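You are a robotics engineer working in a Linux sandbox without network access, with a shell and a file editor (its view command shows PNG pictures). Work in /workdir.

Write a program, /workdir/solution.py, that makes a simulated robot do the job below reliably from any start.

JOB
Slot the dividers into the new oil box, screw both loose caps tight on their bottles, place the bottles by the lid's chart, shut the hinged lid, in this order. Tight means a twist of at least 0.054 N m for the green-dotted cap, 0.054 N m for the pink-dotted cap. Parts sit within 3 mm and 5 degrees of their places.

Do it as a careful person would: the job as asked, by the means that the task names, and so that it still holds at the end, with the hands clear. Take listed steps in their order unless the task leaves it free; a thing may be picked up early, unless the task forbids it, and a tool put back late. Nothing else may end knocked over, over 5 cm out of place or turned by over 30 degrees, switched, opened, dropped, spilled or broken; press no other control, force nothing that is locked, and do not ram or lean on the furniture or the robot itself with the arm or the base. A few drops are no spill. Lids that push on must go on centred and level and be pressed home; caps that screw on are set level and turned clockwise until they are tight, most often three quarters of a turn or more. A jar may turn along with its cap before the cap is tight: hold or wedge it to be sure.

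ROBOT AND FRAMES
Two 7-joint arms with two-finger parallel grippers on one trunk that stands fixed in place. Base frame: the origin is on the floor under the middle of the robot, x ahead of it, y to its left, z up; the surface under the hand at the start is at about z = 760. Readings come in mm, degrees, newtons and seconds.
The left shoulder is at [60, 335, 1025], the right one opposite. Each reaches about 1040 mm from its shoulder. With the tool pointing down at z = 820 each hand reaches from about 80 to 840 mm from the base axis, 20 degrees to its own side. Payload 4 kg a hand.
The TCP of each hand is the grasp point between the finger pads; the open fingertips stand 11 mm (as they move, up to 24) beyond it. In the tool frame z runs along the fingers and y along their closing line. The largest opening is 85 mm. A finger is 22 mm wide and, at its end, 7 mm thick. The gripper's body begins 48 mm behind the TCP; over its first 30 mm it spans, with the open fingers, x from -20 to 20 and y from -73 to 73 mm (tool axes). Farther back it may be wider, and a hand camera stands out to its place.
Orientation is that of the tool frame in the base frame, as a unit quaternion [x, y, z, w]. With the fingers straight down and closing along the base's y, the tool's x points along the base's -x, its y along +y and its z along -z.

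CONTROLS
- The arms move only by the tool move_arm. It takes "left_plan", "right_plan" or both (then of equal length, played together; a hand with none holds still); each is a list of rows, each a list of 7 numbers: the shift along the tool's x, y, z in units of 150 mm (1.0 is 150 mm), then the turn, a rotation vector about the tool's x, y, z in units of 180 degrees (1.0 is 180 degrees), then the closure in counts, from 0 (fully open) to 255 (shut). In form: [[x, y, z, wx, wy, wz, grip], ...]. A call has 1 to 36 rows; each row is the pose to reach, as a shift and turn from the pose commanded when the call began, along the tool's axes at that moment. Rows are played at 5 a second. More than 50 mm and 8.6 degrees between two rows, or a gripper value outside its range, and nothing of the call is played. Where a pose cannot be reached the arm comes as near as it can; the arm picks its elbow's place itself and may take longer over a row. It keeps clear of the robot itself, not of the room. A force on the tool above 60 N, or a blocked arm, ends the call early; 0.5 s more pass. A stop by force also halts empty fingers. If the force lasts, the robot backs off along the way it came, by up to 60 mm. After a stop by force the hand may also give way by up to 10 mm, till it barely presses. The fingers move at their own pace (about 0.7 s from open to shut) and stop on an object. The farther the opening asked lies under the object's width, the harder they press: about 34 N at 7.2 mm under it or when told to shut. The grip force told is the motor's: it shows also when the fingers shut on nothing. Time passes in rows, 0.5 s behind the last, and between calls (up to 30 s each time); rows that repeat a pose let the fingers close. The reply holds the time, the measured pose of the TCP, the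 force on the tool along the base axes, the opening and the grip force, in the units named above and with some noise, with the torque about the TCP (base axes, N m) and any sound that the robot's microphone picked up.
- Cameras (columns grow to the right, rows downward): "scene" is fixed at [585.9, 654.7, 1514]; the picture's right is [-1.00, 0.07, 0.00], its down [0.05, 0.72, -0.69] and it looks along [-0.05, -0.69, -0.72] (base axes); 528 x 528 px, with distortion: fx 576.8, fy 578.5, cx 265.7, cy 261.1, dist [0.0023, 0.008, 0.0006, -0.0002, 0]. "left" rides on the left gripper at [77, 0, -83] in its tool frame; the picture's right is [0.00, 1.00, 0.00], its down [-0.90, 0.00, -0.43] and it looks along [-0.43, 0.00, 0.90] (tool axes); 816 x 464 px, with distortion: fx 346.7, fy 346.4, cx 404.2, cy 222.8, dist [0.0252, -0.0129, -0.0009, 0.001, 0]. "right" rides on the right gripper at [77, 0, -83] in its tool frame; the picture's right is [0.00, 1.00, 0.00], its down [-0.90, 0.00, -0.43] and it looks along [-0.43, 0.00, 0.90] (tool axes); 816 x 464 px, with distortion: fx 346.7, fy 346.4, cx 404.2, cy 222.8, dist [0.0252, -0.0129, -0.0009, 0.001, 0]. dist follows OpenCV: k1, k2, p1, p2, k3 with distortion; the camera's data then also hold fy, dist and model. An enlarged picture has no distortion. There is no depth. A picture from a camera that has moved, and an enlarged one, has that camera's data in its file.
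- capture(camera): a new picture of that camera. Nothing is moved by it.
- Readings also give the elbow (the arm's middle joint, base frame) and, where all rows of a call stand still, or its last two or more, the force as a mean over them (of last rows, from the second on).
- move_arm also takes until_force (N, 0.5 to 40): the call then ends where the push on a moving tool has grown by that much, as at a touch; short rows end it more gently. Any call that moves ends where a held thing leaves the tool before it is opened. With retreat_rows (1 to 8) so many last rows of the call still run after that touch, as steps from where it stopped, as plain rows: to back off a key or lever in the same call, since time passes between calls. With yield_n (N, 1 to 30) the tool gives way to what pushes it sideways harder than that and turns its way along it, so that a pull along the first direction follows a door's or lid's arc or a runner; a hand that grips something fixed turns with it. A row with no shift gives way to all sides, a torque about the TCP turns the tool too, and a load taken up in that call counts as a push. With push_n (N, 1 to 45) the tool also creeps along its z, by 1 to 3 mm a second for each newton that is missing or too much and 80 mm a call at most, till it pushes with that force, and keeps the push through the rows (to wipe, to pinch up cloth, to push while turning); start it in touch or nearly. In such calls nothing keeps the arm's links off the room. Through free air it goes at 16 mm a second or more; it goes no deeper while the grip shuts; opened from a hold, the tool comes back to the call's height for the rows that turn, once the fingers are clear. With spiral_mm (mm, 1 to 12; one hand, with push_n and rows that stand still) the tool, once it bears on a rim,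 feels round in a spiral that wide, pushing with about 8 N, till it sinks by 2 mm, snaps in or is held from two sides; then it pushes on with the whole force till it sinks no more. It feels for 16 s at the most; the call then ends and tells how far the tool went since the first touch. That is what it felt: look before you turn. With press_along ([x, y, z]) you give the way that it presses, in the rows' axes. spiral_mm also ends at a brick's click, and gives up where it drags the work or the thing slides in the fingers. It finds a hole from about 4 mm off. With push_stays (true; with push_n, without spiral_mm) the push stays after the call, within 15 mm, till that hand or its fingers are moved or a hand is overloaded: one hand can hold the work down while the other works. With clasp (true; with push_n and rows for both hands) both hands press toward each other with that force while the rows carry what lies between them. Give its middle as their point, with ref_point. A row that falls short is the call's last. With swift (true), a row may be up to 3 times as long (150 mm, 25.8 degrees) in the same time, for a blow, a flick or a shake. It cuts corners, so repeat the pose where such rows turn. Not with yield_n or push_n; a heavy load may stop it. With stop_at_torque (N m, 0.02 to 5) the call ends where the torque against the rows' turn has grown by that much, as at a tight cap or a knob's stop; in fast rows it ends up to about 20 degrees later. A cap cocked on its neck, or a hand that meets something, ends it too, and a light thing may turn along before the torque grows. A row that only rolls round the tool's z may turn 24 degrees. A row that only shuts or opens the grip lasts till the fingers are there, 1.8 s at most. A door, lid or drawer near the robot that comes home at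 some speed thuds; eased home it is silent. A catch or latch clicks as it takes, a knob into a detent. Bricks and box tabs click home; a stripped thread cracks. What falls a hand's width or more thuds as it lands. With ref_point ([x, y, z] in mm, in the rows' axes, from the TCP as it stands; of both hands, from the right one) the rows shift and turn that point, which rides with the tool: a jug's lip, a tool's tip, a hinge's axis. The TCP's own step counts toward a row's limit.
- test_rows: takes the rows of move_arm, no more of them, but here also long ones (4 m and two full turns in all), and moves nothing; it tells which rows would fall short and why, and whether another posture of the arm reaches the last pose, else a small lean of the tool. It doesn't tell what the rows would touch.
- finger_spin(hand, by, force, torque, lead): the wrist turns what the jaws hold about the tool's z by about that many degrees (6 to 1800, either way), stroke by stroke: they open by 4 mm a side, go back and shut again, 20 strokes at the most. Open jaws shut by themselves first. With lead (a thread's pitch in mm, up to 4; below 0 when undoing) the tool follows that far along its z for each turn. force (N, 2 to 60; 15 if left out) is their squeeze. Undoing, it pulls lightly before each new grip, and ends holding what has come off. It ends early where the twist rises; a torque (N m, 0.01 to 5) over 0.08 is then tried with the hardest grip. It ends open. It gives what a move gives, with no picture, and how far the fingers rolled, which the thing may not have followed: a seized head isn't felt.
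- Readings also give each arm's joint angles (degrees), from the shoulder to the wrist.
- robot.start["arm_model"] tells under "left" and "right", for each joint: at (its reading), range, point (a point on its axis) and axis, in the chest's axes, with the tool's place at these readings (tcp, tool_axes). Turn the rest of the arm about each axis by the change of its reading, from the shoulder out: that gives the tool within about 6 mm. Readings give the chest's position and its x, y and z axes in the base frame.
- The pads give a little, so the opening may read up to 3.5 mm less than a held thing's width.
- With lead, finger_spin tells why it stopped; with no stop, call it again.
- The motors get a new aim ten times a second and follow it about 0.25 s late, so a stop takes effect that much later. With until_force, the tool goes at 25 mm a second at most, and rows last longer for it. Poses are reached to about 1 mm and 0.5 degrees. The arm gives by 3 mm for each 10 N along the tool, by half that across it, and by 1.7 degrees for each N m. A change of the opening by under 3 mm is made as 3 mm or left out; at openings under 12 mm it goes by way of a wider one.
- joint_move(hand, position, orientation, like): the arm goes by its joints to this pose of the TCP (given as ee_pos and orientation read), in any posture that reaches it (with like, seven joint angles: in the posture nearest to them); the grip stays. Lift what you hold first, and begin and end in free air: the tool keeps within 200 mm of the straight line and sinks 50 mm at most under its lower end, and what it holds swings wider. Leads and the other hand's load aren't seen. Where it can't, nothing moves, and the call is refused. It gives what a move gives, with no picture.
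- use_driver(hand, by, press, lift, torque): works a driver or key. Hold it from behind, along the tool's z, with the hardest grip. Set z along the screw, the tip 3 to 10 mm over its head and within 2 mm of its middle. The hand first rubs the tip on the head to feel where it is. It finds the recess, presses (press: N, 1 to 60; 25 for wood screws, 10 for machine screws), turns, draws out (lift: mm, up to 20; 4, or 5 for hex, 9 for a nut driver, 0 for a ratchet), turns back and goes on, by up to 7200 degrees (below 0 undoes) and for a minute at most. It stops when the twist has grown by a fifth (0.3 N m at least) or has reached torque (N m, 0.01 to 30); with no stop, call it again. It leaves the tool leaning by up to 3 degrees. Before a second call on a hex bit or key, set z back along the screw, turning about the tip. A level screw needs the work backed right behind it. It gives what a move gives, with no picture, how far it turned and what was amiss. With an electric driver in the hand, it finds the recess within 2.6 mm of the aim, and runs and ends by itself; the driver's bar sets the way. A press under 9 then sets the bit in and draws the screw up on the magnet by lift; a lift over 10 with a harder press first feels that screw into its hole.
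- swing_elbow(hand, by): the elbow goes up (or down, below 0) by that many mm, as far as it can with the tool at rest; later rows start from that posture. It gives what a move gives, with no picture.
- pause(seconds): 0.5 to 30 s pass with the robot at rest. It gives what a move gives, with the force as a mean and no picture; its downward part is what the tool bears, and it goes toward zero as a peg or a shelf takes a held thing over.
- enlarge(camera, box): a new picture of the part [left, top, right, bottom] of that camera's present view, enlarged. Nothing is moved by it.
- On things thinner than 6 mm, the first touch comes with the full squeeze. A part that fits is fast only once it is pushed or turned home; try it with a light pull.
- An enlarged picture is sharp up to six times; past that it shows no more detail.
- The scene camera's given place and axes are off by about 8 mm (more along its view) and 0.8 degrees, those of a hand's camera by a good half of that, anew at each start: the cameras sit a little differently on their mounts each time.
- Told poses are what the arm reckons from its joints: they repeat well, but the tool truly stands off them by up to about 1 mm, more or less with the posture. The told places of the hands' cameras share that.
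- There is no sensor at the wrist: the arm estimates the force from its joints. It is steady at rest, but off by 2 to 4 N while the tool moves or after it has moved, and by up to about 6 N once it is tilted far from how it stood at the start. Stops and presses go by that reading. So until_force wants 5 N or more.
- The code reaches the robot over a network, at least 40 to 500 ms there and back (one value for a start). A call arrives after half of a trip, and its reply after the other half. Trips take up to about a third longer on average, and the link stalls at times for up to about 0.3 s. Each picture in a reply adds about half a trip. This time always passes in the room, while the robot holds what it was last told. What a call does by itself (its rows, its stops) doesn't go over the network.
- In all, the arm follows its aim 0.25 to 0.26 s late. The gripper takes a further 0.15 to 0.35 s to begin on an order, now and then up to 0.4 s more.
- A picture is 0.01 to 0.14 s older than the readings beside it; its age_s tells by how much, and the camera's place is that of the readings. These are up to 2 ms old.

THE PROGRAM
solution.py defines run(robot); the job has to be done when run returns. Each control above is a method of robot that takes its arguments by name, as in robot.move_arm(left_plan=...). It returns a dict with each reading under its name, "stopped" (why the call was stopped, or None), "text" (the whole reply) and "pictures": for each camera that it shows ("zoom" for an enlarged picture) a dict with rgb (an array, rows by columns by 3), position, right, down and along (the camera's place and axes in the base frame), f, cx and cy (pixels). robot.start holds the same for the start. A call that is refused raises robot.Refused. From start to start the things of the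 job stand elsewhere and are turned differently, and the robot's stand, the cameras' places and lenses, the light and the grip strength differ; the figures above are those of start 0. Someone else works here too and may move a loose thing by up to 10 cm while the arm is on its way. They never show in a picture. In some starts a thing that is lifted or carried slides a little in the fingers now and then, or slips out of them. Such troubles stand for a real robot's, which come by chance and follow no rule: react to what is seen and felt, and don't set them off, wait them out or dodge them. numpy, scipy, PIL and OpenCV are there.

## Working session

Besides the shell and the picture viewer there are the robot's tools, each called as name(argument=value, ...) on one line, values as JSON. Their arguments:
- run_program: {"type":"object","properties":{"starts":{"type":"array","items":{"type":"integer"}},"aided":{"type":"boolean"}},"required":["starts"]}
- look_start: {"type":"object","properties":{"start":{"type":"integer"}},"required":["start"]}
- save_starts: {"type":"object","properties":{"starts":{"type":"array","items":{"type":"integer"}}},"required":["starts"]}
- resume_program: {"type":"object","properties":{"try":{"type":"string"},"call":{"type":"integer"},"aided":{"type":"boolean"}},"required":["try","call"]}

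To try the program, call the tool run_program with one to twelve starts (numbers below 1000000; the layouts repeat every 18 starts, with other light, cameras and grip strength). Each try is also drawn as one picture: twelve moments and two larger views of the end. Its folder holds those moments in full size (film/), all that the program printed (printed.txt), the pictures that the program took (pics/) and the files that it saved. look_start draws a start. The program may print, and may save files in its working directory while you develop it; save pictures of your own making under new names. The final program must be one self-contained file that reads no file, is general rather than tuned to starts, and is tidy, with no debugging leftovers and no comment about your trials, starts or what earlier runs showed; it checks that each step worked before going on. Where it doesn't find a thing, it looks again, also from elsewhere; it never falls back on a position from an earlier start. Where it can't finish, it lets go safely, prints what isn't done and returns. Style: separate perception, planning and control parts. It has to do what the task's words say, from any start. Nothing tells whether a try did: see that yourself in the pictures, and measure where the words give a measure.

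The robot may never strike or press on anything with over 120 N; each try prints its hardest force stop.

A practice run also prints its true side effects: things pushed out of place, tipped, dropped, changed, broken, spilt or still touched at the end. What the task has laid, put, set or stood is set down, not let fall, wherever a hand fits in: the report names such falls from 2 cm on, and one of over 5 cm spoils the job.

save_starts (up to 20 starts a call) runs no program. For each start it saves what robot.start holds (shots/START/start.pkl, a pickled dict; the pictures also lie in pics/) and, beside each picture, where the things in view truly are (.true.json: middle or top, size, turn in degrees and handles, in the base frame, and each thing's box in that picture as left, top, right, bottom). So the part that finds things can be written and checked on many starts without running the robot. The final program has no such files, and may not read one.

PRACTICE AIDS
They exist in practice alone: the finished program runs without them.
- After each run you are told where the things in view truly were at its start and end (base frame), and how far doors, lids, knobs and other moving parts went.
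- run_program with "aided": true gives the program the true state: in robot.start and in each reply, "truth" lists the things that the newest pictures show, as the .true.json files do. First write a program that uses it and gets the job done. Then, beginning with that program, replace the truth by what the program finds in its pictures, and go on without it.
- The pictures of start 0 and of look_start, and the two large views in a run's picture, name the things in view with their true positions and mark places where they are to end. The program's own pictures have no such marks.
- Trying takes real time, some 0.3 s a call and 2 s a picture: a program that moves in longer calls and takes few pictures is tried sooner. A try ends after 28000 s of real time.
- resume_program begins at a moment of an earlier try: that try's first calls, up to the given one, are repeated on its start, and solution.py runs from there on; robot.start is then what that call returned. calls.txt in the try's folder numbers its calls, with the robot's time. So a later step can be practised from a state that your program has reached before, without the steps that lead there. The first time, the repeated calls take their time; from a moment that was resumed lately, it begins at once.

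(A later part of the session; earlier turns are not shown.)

run_program(starts=[1020,1021,1022,1023,1024,1025,1030,1031,1033,1035])

```text
start 1020: the program ran to its end; ended at 1024 s after 684 calls; force stops 0; side effects: none; picture: runs/045_start1020/film.png
truly, at the start (base frame, mm): long divider middle [710.0, -215.0, 785.0], turned -90.0 degrees; short divider middle [610.0, -215.0, 785.0], turned -90.0 degrees; long divider middle [660.0, -215.0, 785.0], turned -90.0 degrees; short divider middle [560.0, -215.0, 785.0], turned -90.0 degrees; patchouli oil bottle middle [650.0, 163.0, 799.0], turned -115.0 degrees; lime oil bottle middle [590.0, 105.0, 797.0], turned -78.0 degrees; clove oil bottle middle [710.0, 105.0, 799.0], turned -91.0 degrees; jasmine oil bottle middle [710.0, 221.0, 799.0], turned -104.0 degrees; chamomile oil bottle middle [650.0, 217.0, 799.0], turned -67.0 degrees; rose oil bottle middle [590.0, 159.0, 797.0], turned -80.0 degrees; pepper oil bottle middle [661.0, 113.0, 799.0], turned -138.0 degrees; mandarin oil bottle middle [590.0, 221.0, 799.0], turned -106.0 degrees; juniper oil bottle middle [710.0, 159.0, 799.0], turned -69.0 degrees; green-dotted cap middle [478.0, 18.0, 769.0], turned 174.0 degrees; pink-dotted cap middle [501.0, 159.0, 778.0], turned -179.0 degrees; hinged lid middle [753.0, -20.0, 868.0], turned to 108.0 degrees (shut 0.0, open 108.0)
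truly, at the end (base frame, mm): long divider middle [640.0, -2.0, 790.0], turned 0.0 degrees; short divider middle [660.0, -21.0, 790.0], turned -90.0 degrees; long divider middle [640.0, -39.0, 790.0], turned 0.0 degrees; short divider middle [620.0, -21.0, 790.0], turned -90.0 degrees; patchouli oil bottle middle [680.0, 17.0, 804.0], turned -145.0 degrees; lime oil bottle middle [680.0, -20.0, 802.0], turned -135.0 degrees; clove oil bottle middle [680.0, -57.0, 804.0], turned -136.0 degrees; jasmine oil bottle middle [640.0, 15.0, 804.0], turned -134.0 degrees; chamomile oil bottle middle [640.0, -21.0, 804.0], turned -97.0 degrees; rose oil bottle middle [640.0, -58.0, 802.0], turned 160.0 degrees; pepper oil bottle middle [601.0, 16.0, 804.0], turned -153.0 degrees; mandarin oil bottle middle [601.0, -21.0, 804.0], turned -136.0 degrees; juniper oil bottle middle [601.0, -58.0, 804.0], turned -84.0 degrees; green-dotted cap middle [680.0, -20.0, 825.0], turned 72.0 degrees; pink-dotted cap middle [640.0, -58.0, 825.0], turned 32.0 degrees; hinged lid middle [640.0, -20.0, 840.0], turned to -0.0 degrees (shut 0.0, open 108.0)
truly, parts that move: hinged lid turns from 0 (shut) to 108 (open) degrees: 108 at the start, -0 to 108 on the way, -0 at the end
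Done: finding the box and reading its chart
Done: slotting the dividers
Done: screwing the caps tight
Done: placing the bottles
Done: shutting the lid

start 1021: the program ran to its end; ended at 954 s after 655 calls; force stops 0; side effects: none; picture: runs/045_start1021/film.png
truly, at the start (base frame, mm): long divider middle [660.0, -215.0, 785.0], turned -90.0 degrees; short divider middle [560.0, -215.0, 785.0], turned -90.0 degrees; long divider middle [610.0, -215.0, 785.0], turned -90.0 degrees; short divider middle [510.0, -215.0, 785.0], turned -90.0 degrees; patchouli oil bottle middle [607.0, 139.0, 799.0], turned -15.0 degrees; lime oil bottle middle [485.0, 31.0, 797.0], turned -56.0 degrees; clove oil bottle middle [660.0, 105.0, 799.0], turned -91.0 degrees; jasmine oil bottle middle [647.0, 222.0, 799.0], turned -171.0 degrees; chamomile oil bottle middle [600.0, 217.0, 799.0], turned -67.0 degrees; rose oil bottle middle [469.0, 128.0, 797.0], turned -46.0 degrees; pepper oil bottle middle [612.0, 76.0, 799.0], turned 131.0 degrees; mandarin oil bottle middle [514.0, 219.0, 799.0], turned -161.0 degrees; juniper oil bottle middle [660.0, 159.0, 799.0], turned -69.0 degrees; green-dotted cap middle [435.0, 34.0, 769.0], turned 133.0 degrees; pink-dotted cap middle [449.0, 186.0, 778.0], turned -140.0 degrees; hinged lid middle [703.0, -20.0, 868.0], turned to 108.0 degrees (shut 0.0, open 108.0)
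truly, at the end (base frame, mm): long divider middle [589.0, -2.0, 790.0], turned 0.0 degrees; short divider middle [609.0, -21.0, 790.0], turned -90.0 degrees; long divider middle [589.0, -39.0, 790.0], turned 0.0 degrees; short divider middle [569.0, -21.0, 790.0], turned -90.0 degrees; patchouli oil bottle middle [629.0, 16.0, 804.0], turned -45.0 degrees; lime oil bottle middle [630.0, -21.0, 802.0], turned -131.0 degrees; clove oil bottle middle [629.0, -58.0, 804.0], turned -136.0 degrees; jasmine oil bottle middle [590.0, 16.0, 804.0], turned 159.0 degrees; chamomile oil bottle middle [590.0, -21.0, 804.0], turned -98.0 degrees; rose oil bottle middle [590.0, -58.0, 802.0], turned -154.0 degrees; pepper oil bottle middle [550.0, 17.0, 804.0], turned 176.0 degrees; mandarin oil bottle middle [550.0, -21.0, 804.0], turned 169.0 degrees; juniper oil bottle middle [549.0, -57.0, 804.0], turned -99.0 degrees; green-dotted cap middle [630.0, -21.0, 825.0], turned 29.0 degrees; pink-dotted cap middle [590.0, -58.0, 825.0], turned 166.0 degrees; hinged lid middle [589.0, -21.0, 840.0], turned to -0.0 degrees (shut 0.0, open 108.0)
truly, parts that move: hinged lid turns from 0 (shut) to 108 (open) degrees: 108 at the start, -0 to 108 on the way, -0 at the end
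Done: finding the box and reading its chart
Done: slotting the dividers
Done: screwing the caps tight
Done: placing the bottles
Done: shutting the lid

start 1022: the program ran to its end; ended at 1014 s after 682 calls; force stops 0; side effects: none; picture: runs/045_start1022/film.png
truly, at the start (base frame, mm): long divider middle [710.0, -165.0, 785.0], turned -90.0 degrees; short divider middle [610.0, -165.0, 785.0], turned -90.0 degrees; long divider middle [660.0, -165.0, 785.0], turned -90.0 degrees; short divider middle [560.0, -165.0, 785.0], turned -90.0 degrees; patchouli oil bottle middle [650.0, 213.0, 799.0], turned -115.0 degrees; lime oil bottle middle [576.0, 131.0, 797.0], turned 20.0 degrees; clove oil bottle middle [710.0, 155.0, 799.0], turned -91.0 degrees; jasmine oil bottle middle [672.0, 347.0, 773.0], turned 0.0 degrees; chamomile oil bottle middle [650.0, 267.0, 799.0], turned -67.0 degrees; rose oil bottle middle [590.0, 209.0, 797.0], turned -80.0 degrees; pepper oil bottle middle [667.0, 141.0, 799.0], turned -120.0 degrees; mandarin oil bottle middle [590.0, 271.0, 799.0], turned -106.0 degrees; juniper oil bottle middle [710.0, 209.0, 799.0], turned -69.0 degrees; green-dotted cap middle [496.0, 99.0, 778.0], turned 149.0 degrees; pink-dotted cap middle [533.0, 209.0, 778.0], turned -90.0 degrees; hinged lid middle [753.0, 30.0, 868.0], turned to 108.0 degrees (shut 0.0, open 108.0)
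truly, at the end (base frame, mm): long divider middle [640.0, 48.0, 790.0], turned 180.0 degrees; short divider middle [661.0, 29.0, 790.0], turned -90.0 degrees; long divider middle [640.0, 11.0, 790.0], turned 0.0 degrees; short divider middle [621.0, 30.0, 790.0], turned -90.0 degrees; patchouli oil bottle middle [680.0, 67.0, 804.0], turned -40.0 degrees; lime oil bottle middle [680.0, 30.0, 802.0], turned -70.0 degrees; clove oil bottle middle [681.0, -7.0, 804.0], turned -136.0 degrees; jasmine oil bottle middle [640.0, 67.0, 804.0], turned -60.0 degrees; chamomile oil bottle middle [640.0, 30.0, 804.0], turned -112.0 degrees; rose oil bottle middle [641.0, -7.0, 802.0], turned 159.0 degrees; pepper oil bottle middle [600.0, 67.0, 804.0], turned -150.0 degrees; mandarin oil bottle middle [602.0, 30.0, 804.0], turned -151.0 degrees; juniper oil bottle middle [601.0, -7.0, 804.0], turned -84.0 degrees; green-dotted cap middle [680.0, 30.0, 825.0], turned 44.0 degrees; pink-dotted cap middle [641.0, -7.0, 825.0], turned 127.0 degrees; hinged lid middle [640.0, 30.0, 840.0], turned to -0.0 degrees (shut 0.0, open 108.0)
truly, parts that move: hinged lid turns from 0 (shut) to 108 (open) degrees: 108 at the start, -0 to 108 on the way, -0 at the end
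Done: finding the box and reading its chart
Done: slotting the dividers
Done: screwing the caps tight
Done: placing the bottles
Done: shutting the lid

start 1023: the program ran to its end; ended at 1124 s after 781 calls; force stops 0; side effects: none; picture: runs/045_start1023/film.png
truly, at the start (base frame, mm): long divider middle [610.0, -215.0, 785.0], turned -90.0 degrees; short divider middle [510.0, -215.0, 785.0], turned -90.0 degrees; long divider middle [560.0, -215.0, 785.0], turned -90.0 degrees; short divider middle [460.0, -215.0, 785.0], turned -90.0 degrees; patchouli oil bottle middle [550.0, 163.0, 799.0], turned -115.0 degrees; lime oil bottle middle [490.0, 105.0, 797.0], turned -78.0 degrees; clove oil bottle middle [609.0, 85.0, 799.0], turned -1.0 degrees; jasmine oil bottle middle [607.0, 297.0, 790.0], turned -179.0 degrees; chamomile oil bottle middle [556.0, 304.0, 790.0], turned 178.0 degrees; rose oil bottle middle [490.0, 159.0, 797.0], turned -80.0 degrees; pepper oil bottle middle [550.0, 101.0, 799.0], turned -93.0 degrees; mandarin oil bottle middle [449.0, 227.0, 799.0], turned -150.0 degrees; juniper oil bottle middle [617.0, 179.0, 799.0], turned 21.0 degrees; green-dotted cap middle [375.0, 88.0, 770.0], turned 80.0 degrees; pink-dotted cap middle [433.0, 159.0, 778.0], turned -90.0 degrees; hinged lid middle [653.0, -20.0, 868.0], turned to 108.0 degrees (shut 0.0, open 108.0)
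truly, at the end (base frame, mm): long divider middle [540.0, -2.0, 790.0], turned 0.0 degrees; short divider middle [561.0, -21.0, 790.0], turned -90.0 degrees; long divider middle [540.0, -39.0, 790.0], turned 0.0 degrees; short divider middle [520.0, -20.0, 790.0], turned -90.0 degrees; patchouli oil bottle middle [580.0, 17.0, 804.0], turned -40.0 degrees; lime oil bottle middle [580.0, -19.0, 802.0], turned -171.0 degrees; clove oil bottle middle [581.0, -57.0, 804.0], turned -16.0 degrees; jasmine oil bottle middle [540.0, 16.0, 804.0], turned 136.0 degrees; chamomile oil bottle middle [541.0, -20.0, 804.0], turned 133.0 degrees; rose oil bottle middle [541.0, -57.0, 802.0], turned 167.0 degrees; pepper oil bottle middle [501.0, 16.0, 804.0], turned -123.0 degrees; mandarin oil bottle middle [501.0, -21.0, 804.0], turned -178.0 degrees; juniper oil bottle middle [502.0, -56.0, 804.0], turned -9.0 degrees; green-dotted cap middle [580.0, -19.0, 825.0], turned -98.0 degrees; pink-dotted cap middle [541.0, -57.0, 825.0], turned 108.0 degrees; hinged lid middle [540.0, -20.0, 840.0], turned to -0.0 degrees (shut 0.0, open 108.0)
truly, parts that move: hinged lid turns from 0 (shut) to 108 (open) degrees: 108 at the start, -0 to 108 on the way, -0 at the end
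Done: finding the box and reading its chart
Done: slotting the dividers
Done: screwing the caps tight
Setback: the thing slipped out of the fingers
Done: placing the bottles
Done: shutting the lid

start 1024: the program ran to its end; ended at 1024 s after 655 calls; force stops 0; side effects: none; picture: runs/045_start1024/film.png
truly, at the start (base frame, mm): long divider middle [610.0, -215.0, 785.0], turned -90.0 degrees; short divider middle [510.0, -215.0, 785.0], turned -90.0 degrees; long divider middle [560.0, -215.0, 785.0], turned -90.0 degrees; short divider middle [460.0, -215.0, 785.0], turned -90.0 degrees; patchouli oil bottle middle [553.0, 145.0, 799.0], turned 27.0 degrees; lime oil bottle middle [454.0, 101.0, 797.0], turned 180.0 degrees; clove oil bottle middle [610.0, 105.0, 799.0], turned -91.0 degrees; jasmine oil bottle middle [637.0, 337.0, 790.0], turned -25.0 degrees; chamomile oil bottle middle [587.0, 302.0, 790.0], turned -52.0 degrees; rose oil bottle middle [490.0, 159.0, 797.0], turned -80.0 degrees; pepper oil bottle middle [550.0, 101.0, 799.0], turned -93.0 degrees; mandarin oil bottle middle [469.0, 216.0, 799.0], turned 93.0 degrees; juniper oil bottle middle [610.0, 159.0, 799.0], turned -69.0 degrees; green-dotted cap middle [415.0, 78.0, 778.0], turned -42.0 degrees; pink-dotted cap middle [424.0, 184.0, 778.0], turned 54.0 degrees; hinged lid middle [653.0, -20.0, 868.0], turned to 108.0 degrees (shut 0.0, open 108.0)
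truly, at the end (base frame, mm): long divider middle [541.0, -2.0, 790.0], turned 0.0 degrees; short divider middle [561.0, -21.0, 790.0], turned -90.0 degrees; long divider middle [541.0, -39.0, 790.0], turned 0.0 degrees; short divider middle [521.0, -21.0, 790.0], turned -90.0 degrees; patchouli oil bottle middle [580.0, 16.0, 804.0], turned 102.0 degrees; lime oil bottle middle [580.0, -20.0, 802.0], turned 107.0 degrees; clove oil bottle middle [580.0, -57.0, 804.0], turned -121.0 degrees; jasmine oil bottle middle [542.0, 17.0, 804.0], turned -70.0 degrees; chamomile oil bottle middle [541.0, -19.0, 804.0], turned -97.0 degrees; rose oil bottle middle [542.0, -57.0, 802.0], turned 176.0 degrees; pepper oil bottle middle [502.0, 16.0, 804.0], turned -63.0 degrees; mandarin oil bottle middle [503.0, -20.0, 804.0], turned 48.0 degrees; juniper oil bottle middle [501.0, -56.0, 804.0], turned -98.0 degrees; green-dotted cap middle [580.0, -20.0, 825.0], turned -168.0 degrees; pink-dotted cap middle [542.0, -57.0, 825.0], turned -97.0 degrees; hinged lid middle [541.0, -21.0, 840.0], turned to -0.0 degrees (shut 0.0, open 108.0)
truly, parts that move: hinged lid turns from 0 (shut) to 108 (open) degrees: 108 at the start, -0 to 108 on the way, -0 at the end
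Done: finding the box and reading its chart
Done: slotting the dividers
Done: screwing the caps tight
Done: placing the bottles
Done: shutting the lid

start 1025: the program ran to its end; ended at 1176 s after 796 calls; force stops 0; side effects: none; picture: runs/045_start1025/film.png
truly, at the start (base frame, mm): long divider middle [710.0, -215.0, 785.0], turned -90.0 degrees; short divider middle [610.0, -215.0, 785.0], turned -90.0 degrees; long divider middle [660.0, -215.0, 785.0], turned -90.0 degrees; short divider middle [560.0, -215.0, 785.0], turned -90.0 degrees; patchouli oil bottle middle [637.0, 145.0, 799.0], turned 110.0 degrees; lime oil bottle middle [590.0, 105.0, 797.0], turned -78.0 degrees; clove oil bottle middle [725.0, 107.0, 799.0], turned -100.0 degrees; jasmine oil bottle middle [735.0, 228.0, 799.0], turned 16.0 degrees; chamomile oil bottle middle [693.0, 225.0, 799.0], turned -84.0 degrees; rose oil bottle middle [590.0, 159.0, 797.0], turned -80.0 degrees; pepper oil bottle middle [650.0, 101.0, 799.0], turned -93.0 degrees; mandarin oil bottle middle [562.0, 298.0, 773.0], turned 2.0 degrees; juniper oil bottle middle [735.0, 156.0, 799.0], turned 83.0 degrees; green-dotted cap middle [477.0, 63.0, 770.0], turned -87.0 degrees; pink-dotted cap middle [544.0, 148.0, 778.0], turned -138.0 degrees; hinged lid middle [753.0, -20.0, 868.0], turned to 108.0 degrees (shut 0.0, open 108.0)
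truly, at the end (base frame, mm): long divider middle [640.0, -2.0, 790.0], turned 0.0 degrees; short divider middle [660.0, -20.0, 790.0], turned -90.0 degrees; long divider middle [640.0, -39.0, 790.0], turned 0.0 degrees; short divider middle [620.0, -21.0, 790.0], turned -90.0 degrees; patchouli oil bottle middle [678.0, 17.0, 804.0], turned 81.0 degrees; lime oil bottle middle [680.0, -20.0, 802.0], turned -85.0 degrees; clove oil bottle middle [680.0, -56.0, 804.0], turned -100.0 degrees; jasmine oil bottle middle [641.0, 16.0, 804.0], turned -14.0 degrees; chamomile oil bottle middle [640.0, -21.0, 804.0], turned -114.0 degrees; rose oil bottle middle [640.0, -57.0, 802.0], turned 162.0 degrees; pepper oil bottle middle [601.0, 17.0, 804.0], turned -63.0 degrees; mandarin oil bottle middle [601.0, -21.0, 804.0], turned -110.0 degrees; juniper oil bottle middle [600.0, -57.0, 804.0], turned 69.0 degrees; green-dotted cap middle [680.0, -20.0, 825.0], turned -66.0 degrees; pink-dotted cap middle [640.0, -57.0, 825.0], turned 77.0 degrees; hinged lid middle [640.0, -20.0, 840.0], turned to -0.0 degrees (shut 0.0, open 108.0)
truly, parts that move: hinged lid turns from 0 (shut) to 108 (open) degrees: 108 at the start, -0 to 108 on the way, -0 at the end
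Done: finding the box and reading its chart
Done: slotting the dividers
Setback: the thing slipped out of the fingers
Setback: the thing slipped out of the fingers
Done: screwing the caps tight
Done: placing the bottles
Done: shutting the lid

start 1030: the program ran to its end; ended at 1082 s after 704 calls; force stops 0; side effects: none; picture: runs/045_start1030/film.png
truly, at the start (base frame, mm): long divider middle [610.0, -115.0, 785.0], turned -90.0 degrees; short divider middle [510.0, -115.0, 785.0], turned -90.0 degrees; long divider middle [560.0, -115.0, 785.0], turned -90.0 degrees; short divider middle [460.0, -115.0, 785.0], turned -90.0 degrees; patchouli oil bottle middle [550.0, 263.0, 799.0], turned -115.0 degrees; lime oil bottle middle [497.0, 190.0, 797.0], turned 24.0 degrees; clove oil bottle middle [610.0, 205.0, 799.0], turned -91.0 degrees; jasmine oil bottle middle [654.0, 397.0, 773.0], turned -168.0 degrees; chamomile oil bottle middle [550.0, 317.0, 799.0], turned -67.0 degrees; rose oil bottle middle [490.0, 259.0, 797.0], turned -80.0 degrees; pepper oil bottle middle [550.0, 201.0, 799.0], turned -93.0 degrees; mandarin oil bottle middle [402.0, 337.0, 799.0], turned -60.0 degrees; juniper oil bottle middle [610.0, 259.0, 799.0], turned -69.0 degrees; green-dotted cap middle [379.0, 178.0, 769.0], turned -62.0 degrees; pink-dotted cap middle [381.0, 279.0, 769.0], turned 157.0 degrees; hinged lid middle [653.0, 80.0, 868.0], turned to 108.0 degrees (shut 0.0, open 108.0)
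truly, at the end (base frame, mm): long divider middle [540.0, 98.0, 790.0], turned 0.0 degrees; short divider middle [560.0, 79.0, 790.0], turned -90.0 degrees; long divider middle [540.0, 61.0, 790.0], turned 0.0 degrees; short divider middle [521.0, 79.0, 790.0], turned -90.0 degrees; patchouli oil bottle middle [580.0, 116.0, 804.0], turned -55.0 degrees; lime oil bottle middle [581.0, 80.0, 802.0], turned -64.0 degrees; clove oil bottle middle [581.0, 43.0, 804.0], turned -136.0 degrees; jasmine oil bottle middle [540.0, 115.0, 804.0], turned 116.0 degrees; chamomile oil bottle middle [542.0, 79.0, 804.0], turned -112.0 degrees; rose oil bottle middle [540.0, 43.0, 802.0], turned 164.0 degrees; pepper oil bottle middle [501.0, 117.0, 804.0], turned -123.0 degrees; mandarin oil bottle middle [500.0, 79.0, 804.0], turned -104.0 degrees; juniper oil bottle middle [501.0, 42.0, 804.0], turned -84.0 degrees; green-dotted cap middle [581.0, 79.0, 825.0], turned 168.0 degrees; pink-dotted cap middle [540.0, 43.0, 825.0], turned -22.0 degrees; hinged lid middle [540.0, 80.0, 840.0], turned to -0.0 degrees (shut 0.0, open 108.0)
truly, parts that move: hinged lid turns from 0 (shut) to 108 (open) degrees: 108 at the start, -0 to 108 on the way, -0 at the end
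Done: finding the box and reading its chart
Done: slotting the dividers
Done: screwing the caps tight
Done: placing the bottles
Done: shutting the lid

start 1031: the program ran to its end; ended at 1145 s after 747 calls; force stops 0; side effects: none; picture: runs/045_start1031/film.png
truly, at the start (base frame, mm): long divider middle [710.0, -165.0, 785.0], turned -90.0 degrees; short divider middle [610.0, -165.0, 785.0], turned -90.0 degrees; long divider middle [660.0, -165.0, 785.0], turned -90.0 degrees; short divider middle [560.0, -165.0, 785.0], turned -90.0 degrees; patchouli oil bottle middle [650.0, 213.0, 799.0], turned -115.0 degrees; lime oil bottle middle [587.0, 140.0, 797.0], turned -163.0 degrees; clove oil bottle middle [710.0, 155.0, 799.0], turned -91.0 degrees; jasmine oil bottle middle [730.0, 343.0, 772.0], turned -1.0 degrees; chamomile oil bottle middle [651.0, 298.0, 799.0], turned -112.0 degrees; rose oil bottle middle [590.0, 209.0, 797.0], turned -80.0 degrees; pepper oil bottle middle [637.0, 171.0, 799.0], turned -1.0 degrees; mandarin oil bottle middle [567.0, 303.0, 799.0], turned 28.0 degrees; juniper oil bottle middle [704.0, 223.0, 799.0], turned -116.0 degrees; green-dotted cap middle [504.0, 127.0, 778.0], turned -27.0 degrees; pink-dotted cap middle [475.0, 236.0, 770.0], turned 88.0 degrees; hinged lid middle [753.0, 30.0, 868.0], turned to 108.0 degrees (shut 0.0, open 108.0)
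truly, at the end (base frame, mm): long divider middle [640.0, 48.0, 790.0], turned -180.0 degrees; short divider middle [660.0, 30.0, 790.0], turned -90.0 degrees; long divider middle [640.0, 11.0, 790.0], turned 0.0 degrees; short divider middle [620.0, 30.0, 790.0], turned -90.0 degrees; patchouli oil bottle middle [679.0, 67.0, 804.0], turned -40.0 degrees; lime oil bottle middle [680.0, 30.0, 802.0], turned 101.0 degrees; clove oil bottle middle [680.0, -6.0, 804.0], turned -136.0 degrees; jasmine oil bottle middle [641.0, 67.0, 804.0], turned -74.0 degrees; chamomile oil bottle middle [641.0, 31.0, 804.0], turned -156.0 degrees; rose oil bottle middle [641.0, -7.0, 802.0], turned 162.0 degrees; pepper oil bottle middle [601.0, 67.0, 804.0], turned 44.0 degrees; mandarin oil bottle middle [602.0, 29.0, 804.0], turned -18.0 degrees; juniper oil bottle middle [602.0, -8.0, 804.0], turned -131.0 degrees; green-dotted cap middle [680.0, 30.0, 825.0], turned -137.0 degrees; pink-dotted cap middle [641.0, -7.0, 825.0], turned -154.0 degrees; hinged lid middle [640.0, 30.0, 840.0], turned to -0.0 degrees (shut 0.0, open 108.0)
truly, parts that move: hinged lid turns from 0 (shut) to 108 (open) degrees: 108 at the start, -0 to 108 on the way, -0 at the end
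Done: finding the box and reading its chart
Done: slotting the dividers
Done: screwing the caps tight
Done: placing the bottles
Done: shutting the lid

start 1033: the program ran to its end; ended at 1467 s after 833 calls; force stops 0; side effects: none; picture: runs/045_start1033/film.png
truly, at the start (base frame, mm): long divider middle [660.0, -115.0, 785.0], turned -90.0 degrees; short divider middle [560.0, -115.0, 785.0], turned -90.0 degrees; long divider middle [610.0, -115.0, 785.0], turned -90.0 degrees; short divider middle [510.0, -115.0, 785.0], turned -90.0 degrees; patchouli oil bottle middle [600.0, 263.0, 799.0], turned -115.0 degrees; lime oil bottle middle [527.0, 208.0, 797.0], turned -26.0 degrees; clove oil bottle middle [657.0, 173.0, 799.0], turned -151.0 degrees; jasmine oil bottle middle [705.0, 404.0, 790.0], turned 16.0 degrees; chamomile oil bottle middle [613.0, 428.0, 790.0], turned 137.0 degrees; rose oil bottle middle [540.0, 259.0, 797.0], turned -80.0 degrees; pepper oil bottle middle [617.0, 220.0, 799.0], turned -93.0 degrees; mandarin oil bottle middle [572.0, 341.0, 799.0], turned -2.0 degrees; juniper oil bottle middle [660.0, 259.0, 799.0], turned -69.0 degrees; green-dotted cap middle [465.0, 175.0, 778.0], turned 100.0 degrees; pink-dotted cap middle [495.0, 258.0, 778.0], turned -172.0 degrees; hinged lid middle [703.0, 80.0, 868.0], turned to 108.0 degrees (shut 0.0, open 108.0)
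truly, at the end (base frame, mm): long divider middle [590.0, 98.0, 790.0], turned 0.0 degrees; short divider middle [609.0, 79.0, 790.0], turned -90.0 degrees; long divider middle [590.0, 61.0, 790.0], turned 0.0 degrees; short divider middle [569.0, 79.0, 790.0], turned -90.0 degrees; patchouli oil bottle middle [630.0, 116.0, 804.0], turned -40.0 degrees; lime oil bottle middle [630.0, 79.0, 802.0], turned -178.0 degrees; clove oil bottle middle [630.0, 43.0, 804.0], turned -151.0 degrees; jasmine oil bottle middle [589.0, 116.0, 804.0], turned 61.0 degrees; chamomile oil bottle middle [590.0, 79.0, 804.0], turned 77.0 degrees; rose oil bottle middle [590.0, 43.0, 802.0], turned 162.0 degrees; pepper oil bottle middle [550.0, 116.0, 804.0], turned -108.0 degrees; mandarin oil bottle middle [551.0, 80.0, 804.0], turned -62.0 degrees; juniper oil bottle middle [551.0, 43.0, 804.0], turned -99.0 degrees; green-dotted cap middle [630.0, 79.0, 825.0], turned -76.0 degrees; pink-dotted cap middle [590.0, 43.0, 825.0], turned 52.0 degrees; hinged lid middle [590.0, 79.0, 840.0], turned to -0.0 degrees (shut 0.0, open 108.0)
truly, parts that move: hinged lid turns from 0 (shut) to 108 (open) degrees: 108 at the start, -0 to 108 on the way, -0 at the end
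Done: finding the box and reading its chart
Done: slotting the dividers
Done: screwing the caps tight
Done: placing the bottles
Done: shutting the lid

start 1035: the program ran to its end; ended at 1150 s after 768 calls; force stops 0; side effects: none; picture: runs/045_start1035/film.png
truly, at the start (base frame, mm): long divider middle [560.0, -65.0, 785.0], turned -90.0 degrees; short divider middle [460.0, -65.0, 785.0], turned -90.0 degrees; long divider middle [510.0, -65.0, 785.0], turned -90.0 degrees; short divider middle [410.0, -65.0, 785.0], turned -90.0 degrees; patchouli oil bottle middle [500.0, 313.0, 799.0], turned -115.0 degrees; lime oil bottle middle [427.0, 243.0, 797.0], turned 29.0 degrees; clove oil bottle middle [560.0, 255.0, 799.0], turned -91.0 degrees; jasmine oil bottle middle [554.0, 440.0, 772.0], turned 179.0 degrees; chamomile oil bottle middle [531.0, 359.0, 799.0], turned -168.0 degrees; rose oil bottle middle [440.0, 309.0, 797.0], turned -80.0 degrees; pepper oil bottle middle [494.0, 221.0, 799.0], turned -82.0 degrees; mandarin oil bottle middle [442.0, 440.0, 772.0], turned -180.0 degrees; juniper oil bottle middle [571.0, 306.0, 799.0], turned 45.0 degrees; green-dotted cap middle [326.0, 264.0, 770.0], turned -80.0 degrees; pink-dotted cap middle [383.0, 309.0, 778.0], turned -90.0 degrees; hinged lid middle [603.0, 130.0, 868.0], turned to 108.0 degrees (shut 0.0, open 108.0)
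truly, at the end (base frame, mm): long divider middle [491.0, 148.0, 790.0], turned 0.0 degrees; short divider middle [511.0, 130.0, 790.0], turned -90.0 degrees; long divider middle [491.0, 111.0, 790.0], turned 0.0 degrees; short divider middle [471.0, 130.0, 790.0], turned -90.0 degrees; patchouli oil bottle middle [530.0, 166.0, 804.0], turned -55.0 degrees; lime oil bottle middle [530.0, 131.0, 802.0], turned -98.0 degrees; clove oil bottle middle [531.0, 94.0, 804.0], turned -136.0 degrees; jasmine oil bottle middle [491.0, 167.0, 804.0], turned 127.0 degrees; chamomile oil bottle middle [492.0, 131.0, 804.0], turned 147.0 degrees; rose oil bottle middle [491.0, 94.0, 802.0], turned 159.0 degrees; pepper oil bottle middle [451.0, 167.0, 804.0], turned -22.0 degrees; mandarin oil bottle middle [453.0, 130.0, 804.0], turned 170.0 degrees; juniper oil bottle middle [452.0, 93.0, 804.0], turned 15.0 degrees; green-dotted cap middle [530.0, 131.0, 825.0], turned -83.0 degrees; pink-dotted cap middle [491.0, 94.0, 825.0], turned 122.0 degrees; hinged lid middle [491.0, 130.0, 840.0], turned to -0.0 degrees (shut 0.0, open 108.0)
truly, parts that move: hinged lid turns from 0 (shut) to 108 (open) degrees: 108 at the start, -0 to 108 on the way, -0 at the end
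Done: finding the box and reading its chart
Done: slotting the dividers
Done: screwing the caps tight
Done: placing the bottles
Done: shutting the lid
```

```bash
cd /workdir && cmp solution.py old/solution_043.py && echo "same as tried"; sed -n 1,20p solution.py; echo ---; grep -n -i -E "truth|pickle|open\(|imwrite|np\.load|np\.save|debug|trial|todo|start [0-9]|earlier run|sleep" solution.py; echo --- prints; grep -n "print(" solution.py; python dev/lint.py; echo --- setbacks; grep -c "slipped" runs/043_*/printed.txt runs/045_*/printed.txt | grep -v ":0"; grep "Setback" runs/043_*/printed.txt runs/045_*/printed.txt | grep -v slipped; grep -l "Not done" runs/043_*/printed.txt runs/045_*/printed.txt
```

```text
same as tried
"""Fill the oil box: slot the dividers, cap two bottles, place all nine by the chart, shut the lid.

The file has five parts: the shapes of the things, perception, planning, control and the job.
Lengths are in mm, angles in degrees, all in the robot's base frame unless said otherwise.
"""
from collections import Counter
from contextlib import suppress
from dataclasses import dataclass, field, replace
from functools import partial
from itertools import cycle, islice, product

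import cv2
import numpy as np
from scipy.ndimage import distance_transform_edt, gaussian_filter1d, maximum_filter
from scipy.optimize import differential_evolution, least_squares, linear_sum_assignment
from scipy.spatial.transform import Rotation


# ======================================================================================
# Geometry and the shapes of the things
---
645:        def misses(trial):
646:            camera.mount = np.r_[trial, numbers[len(trial):]][3:]
647:            there = Box(trial[:2], trial[2])
--- prints
2534:                print("Setback:", trouble)
2551:            print("Done:", steps.pop(0)[0])
2555:        print("Not done:", name)
undefined top self
undefined top self
long 0 trailing 0
--- setbacks
runs/043_start1010/printed.txt:1
runs/043_start1013/printed.txt:2
runs/043_start1015/printed.txt:2
runs/043_start1019/printed.txt:1
runs/045_start1023/printed.txt:1
runs/045_start1025/printed.txt:2
runs/043_start1017/printed.txt:Setback: the thing is not where it was
runs/043_start1017/printed.txt:Setback: the thing met something before it was down
```

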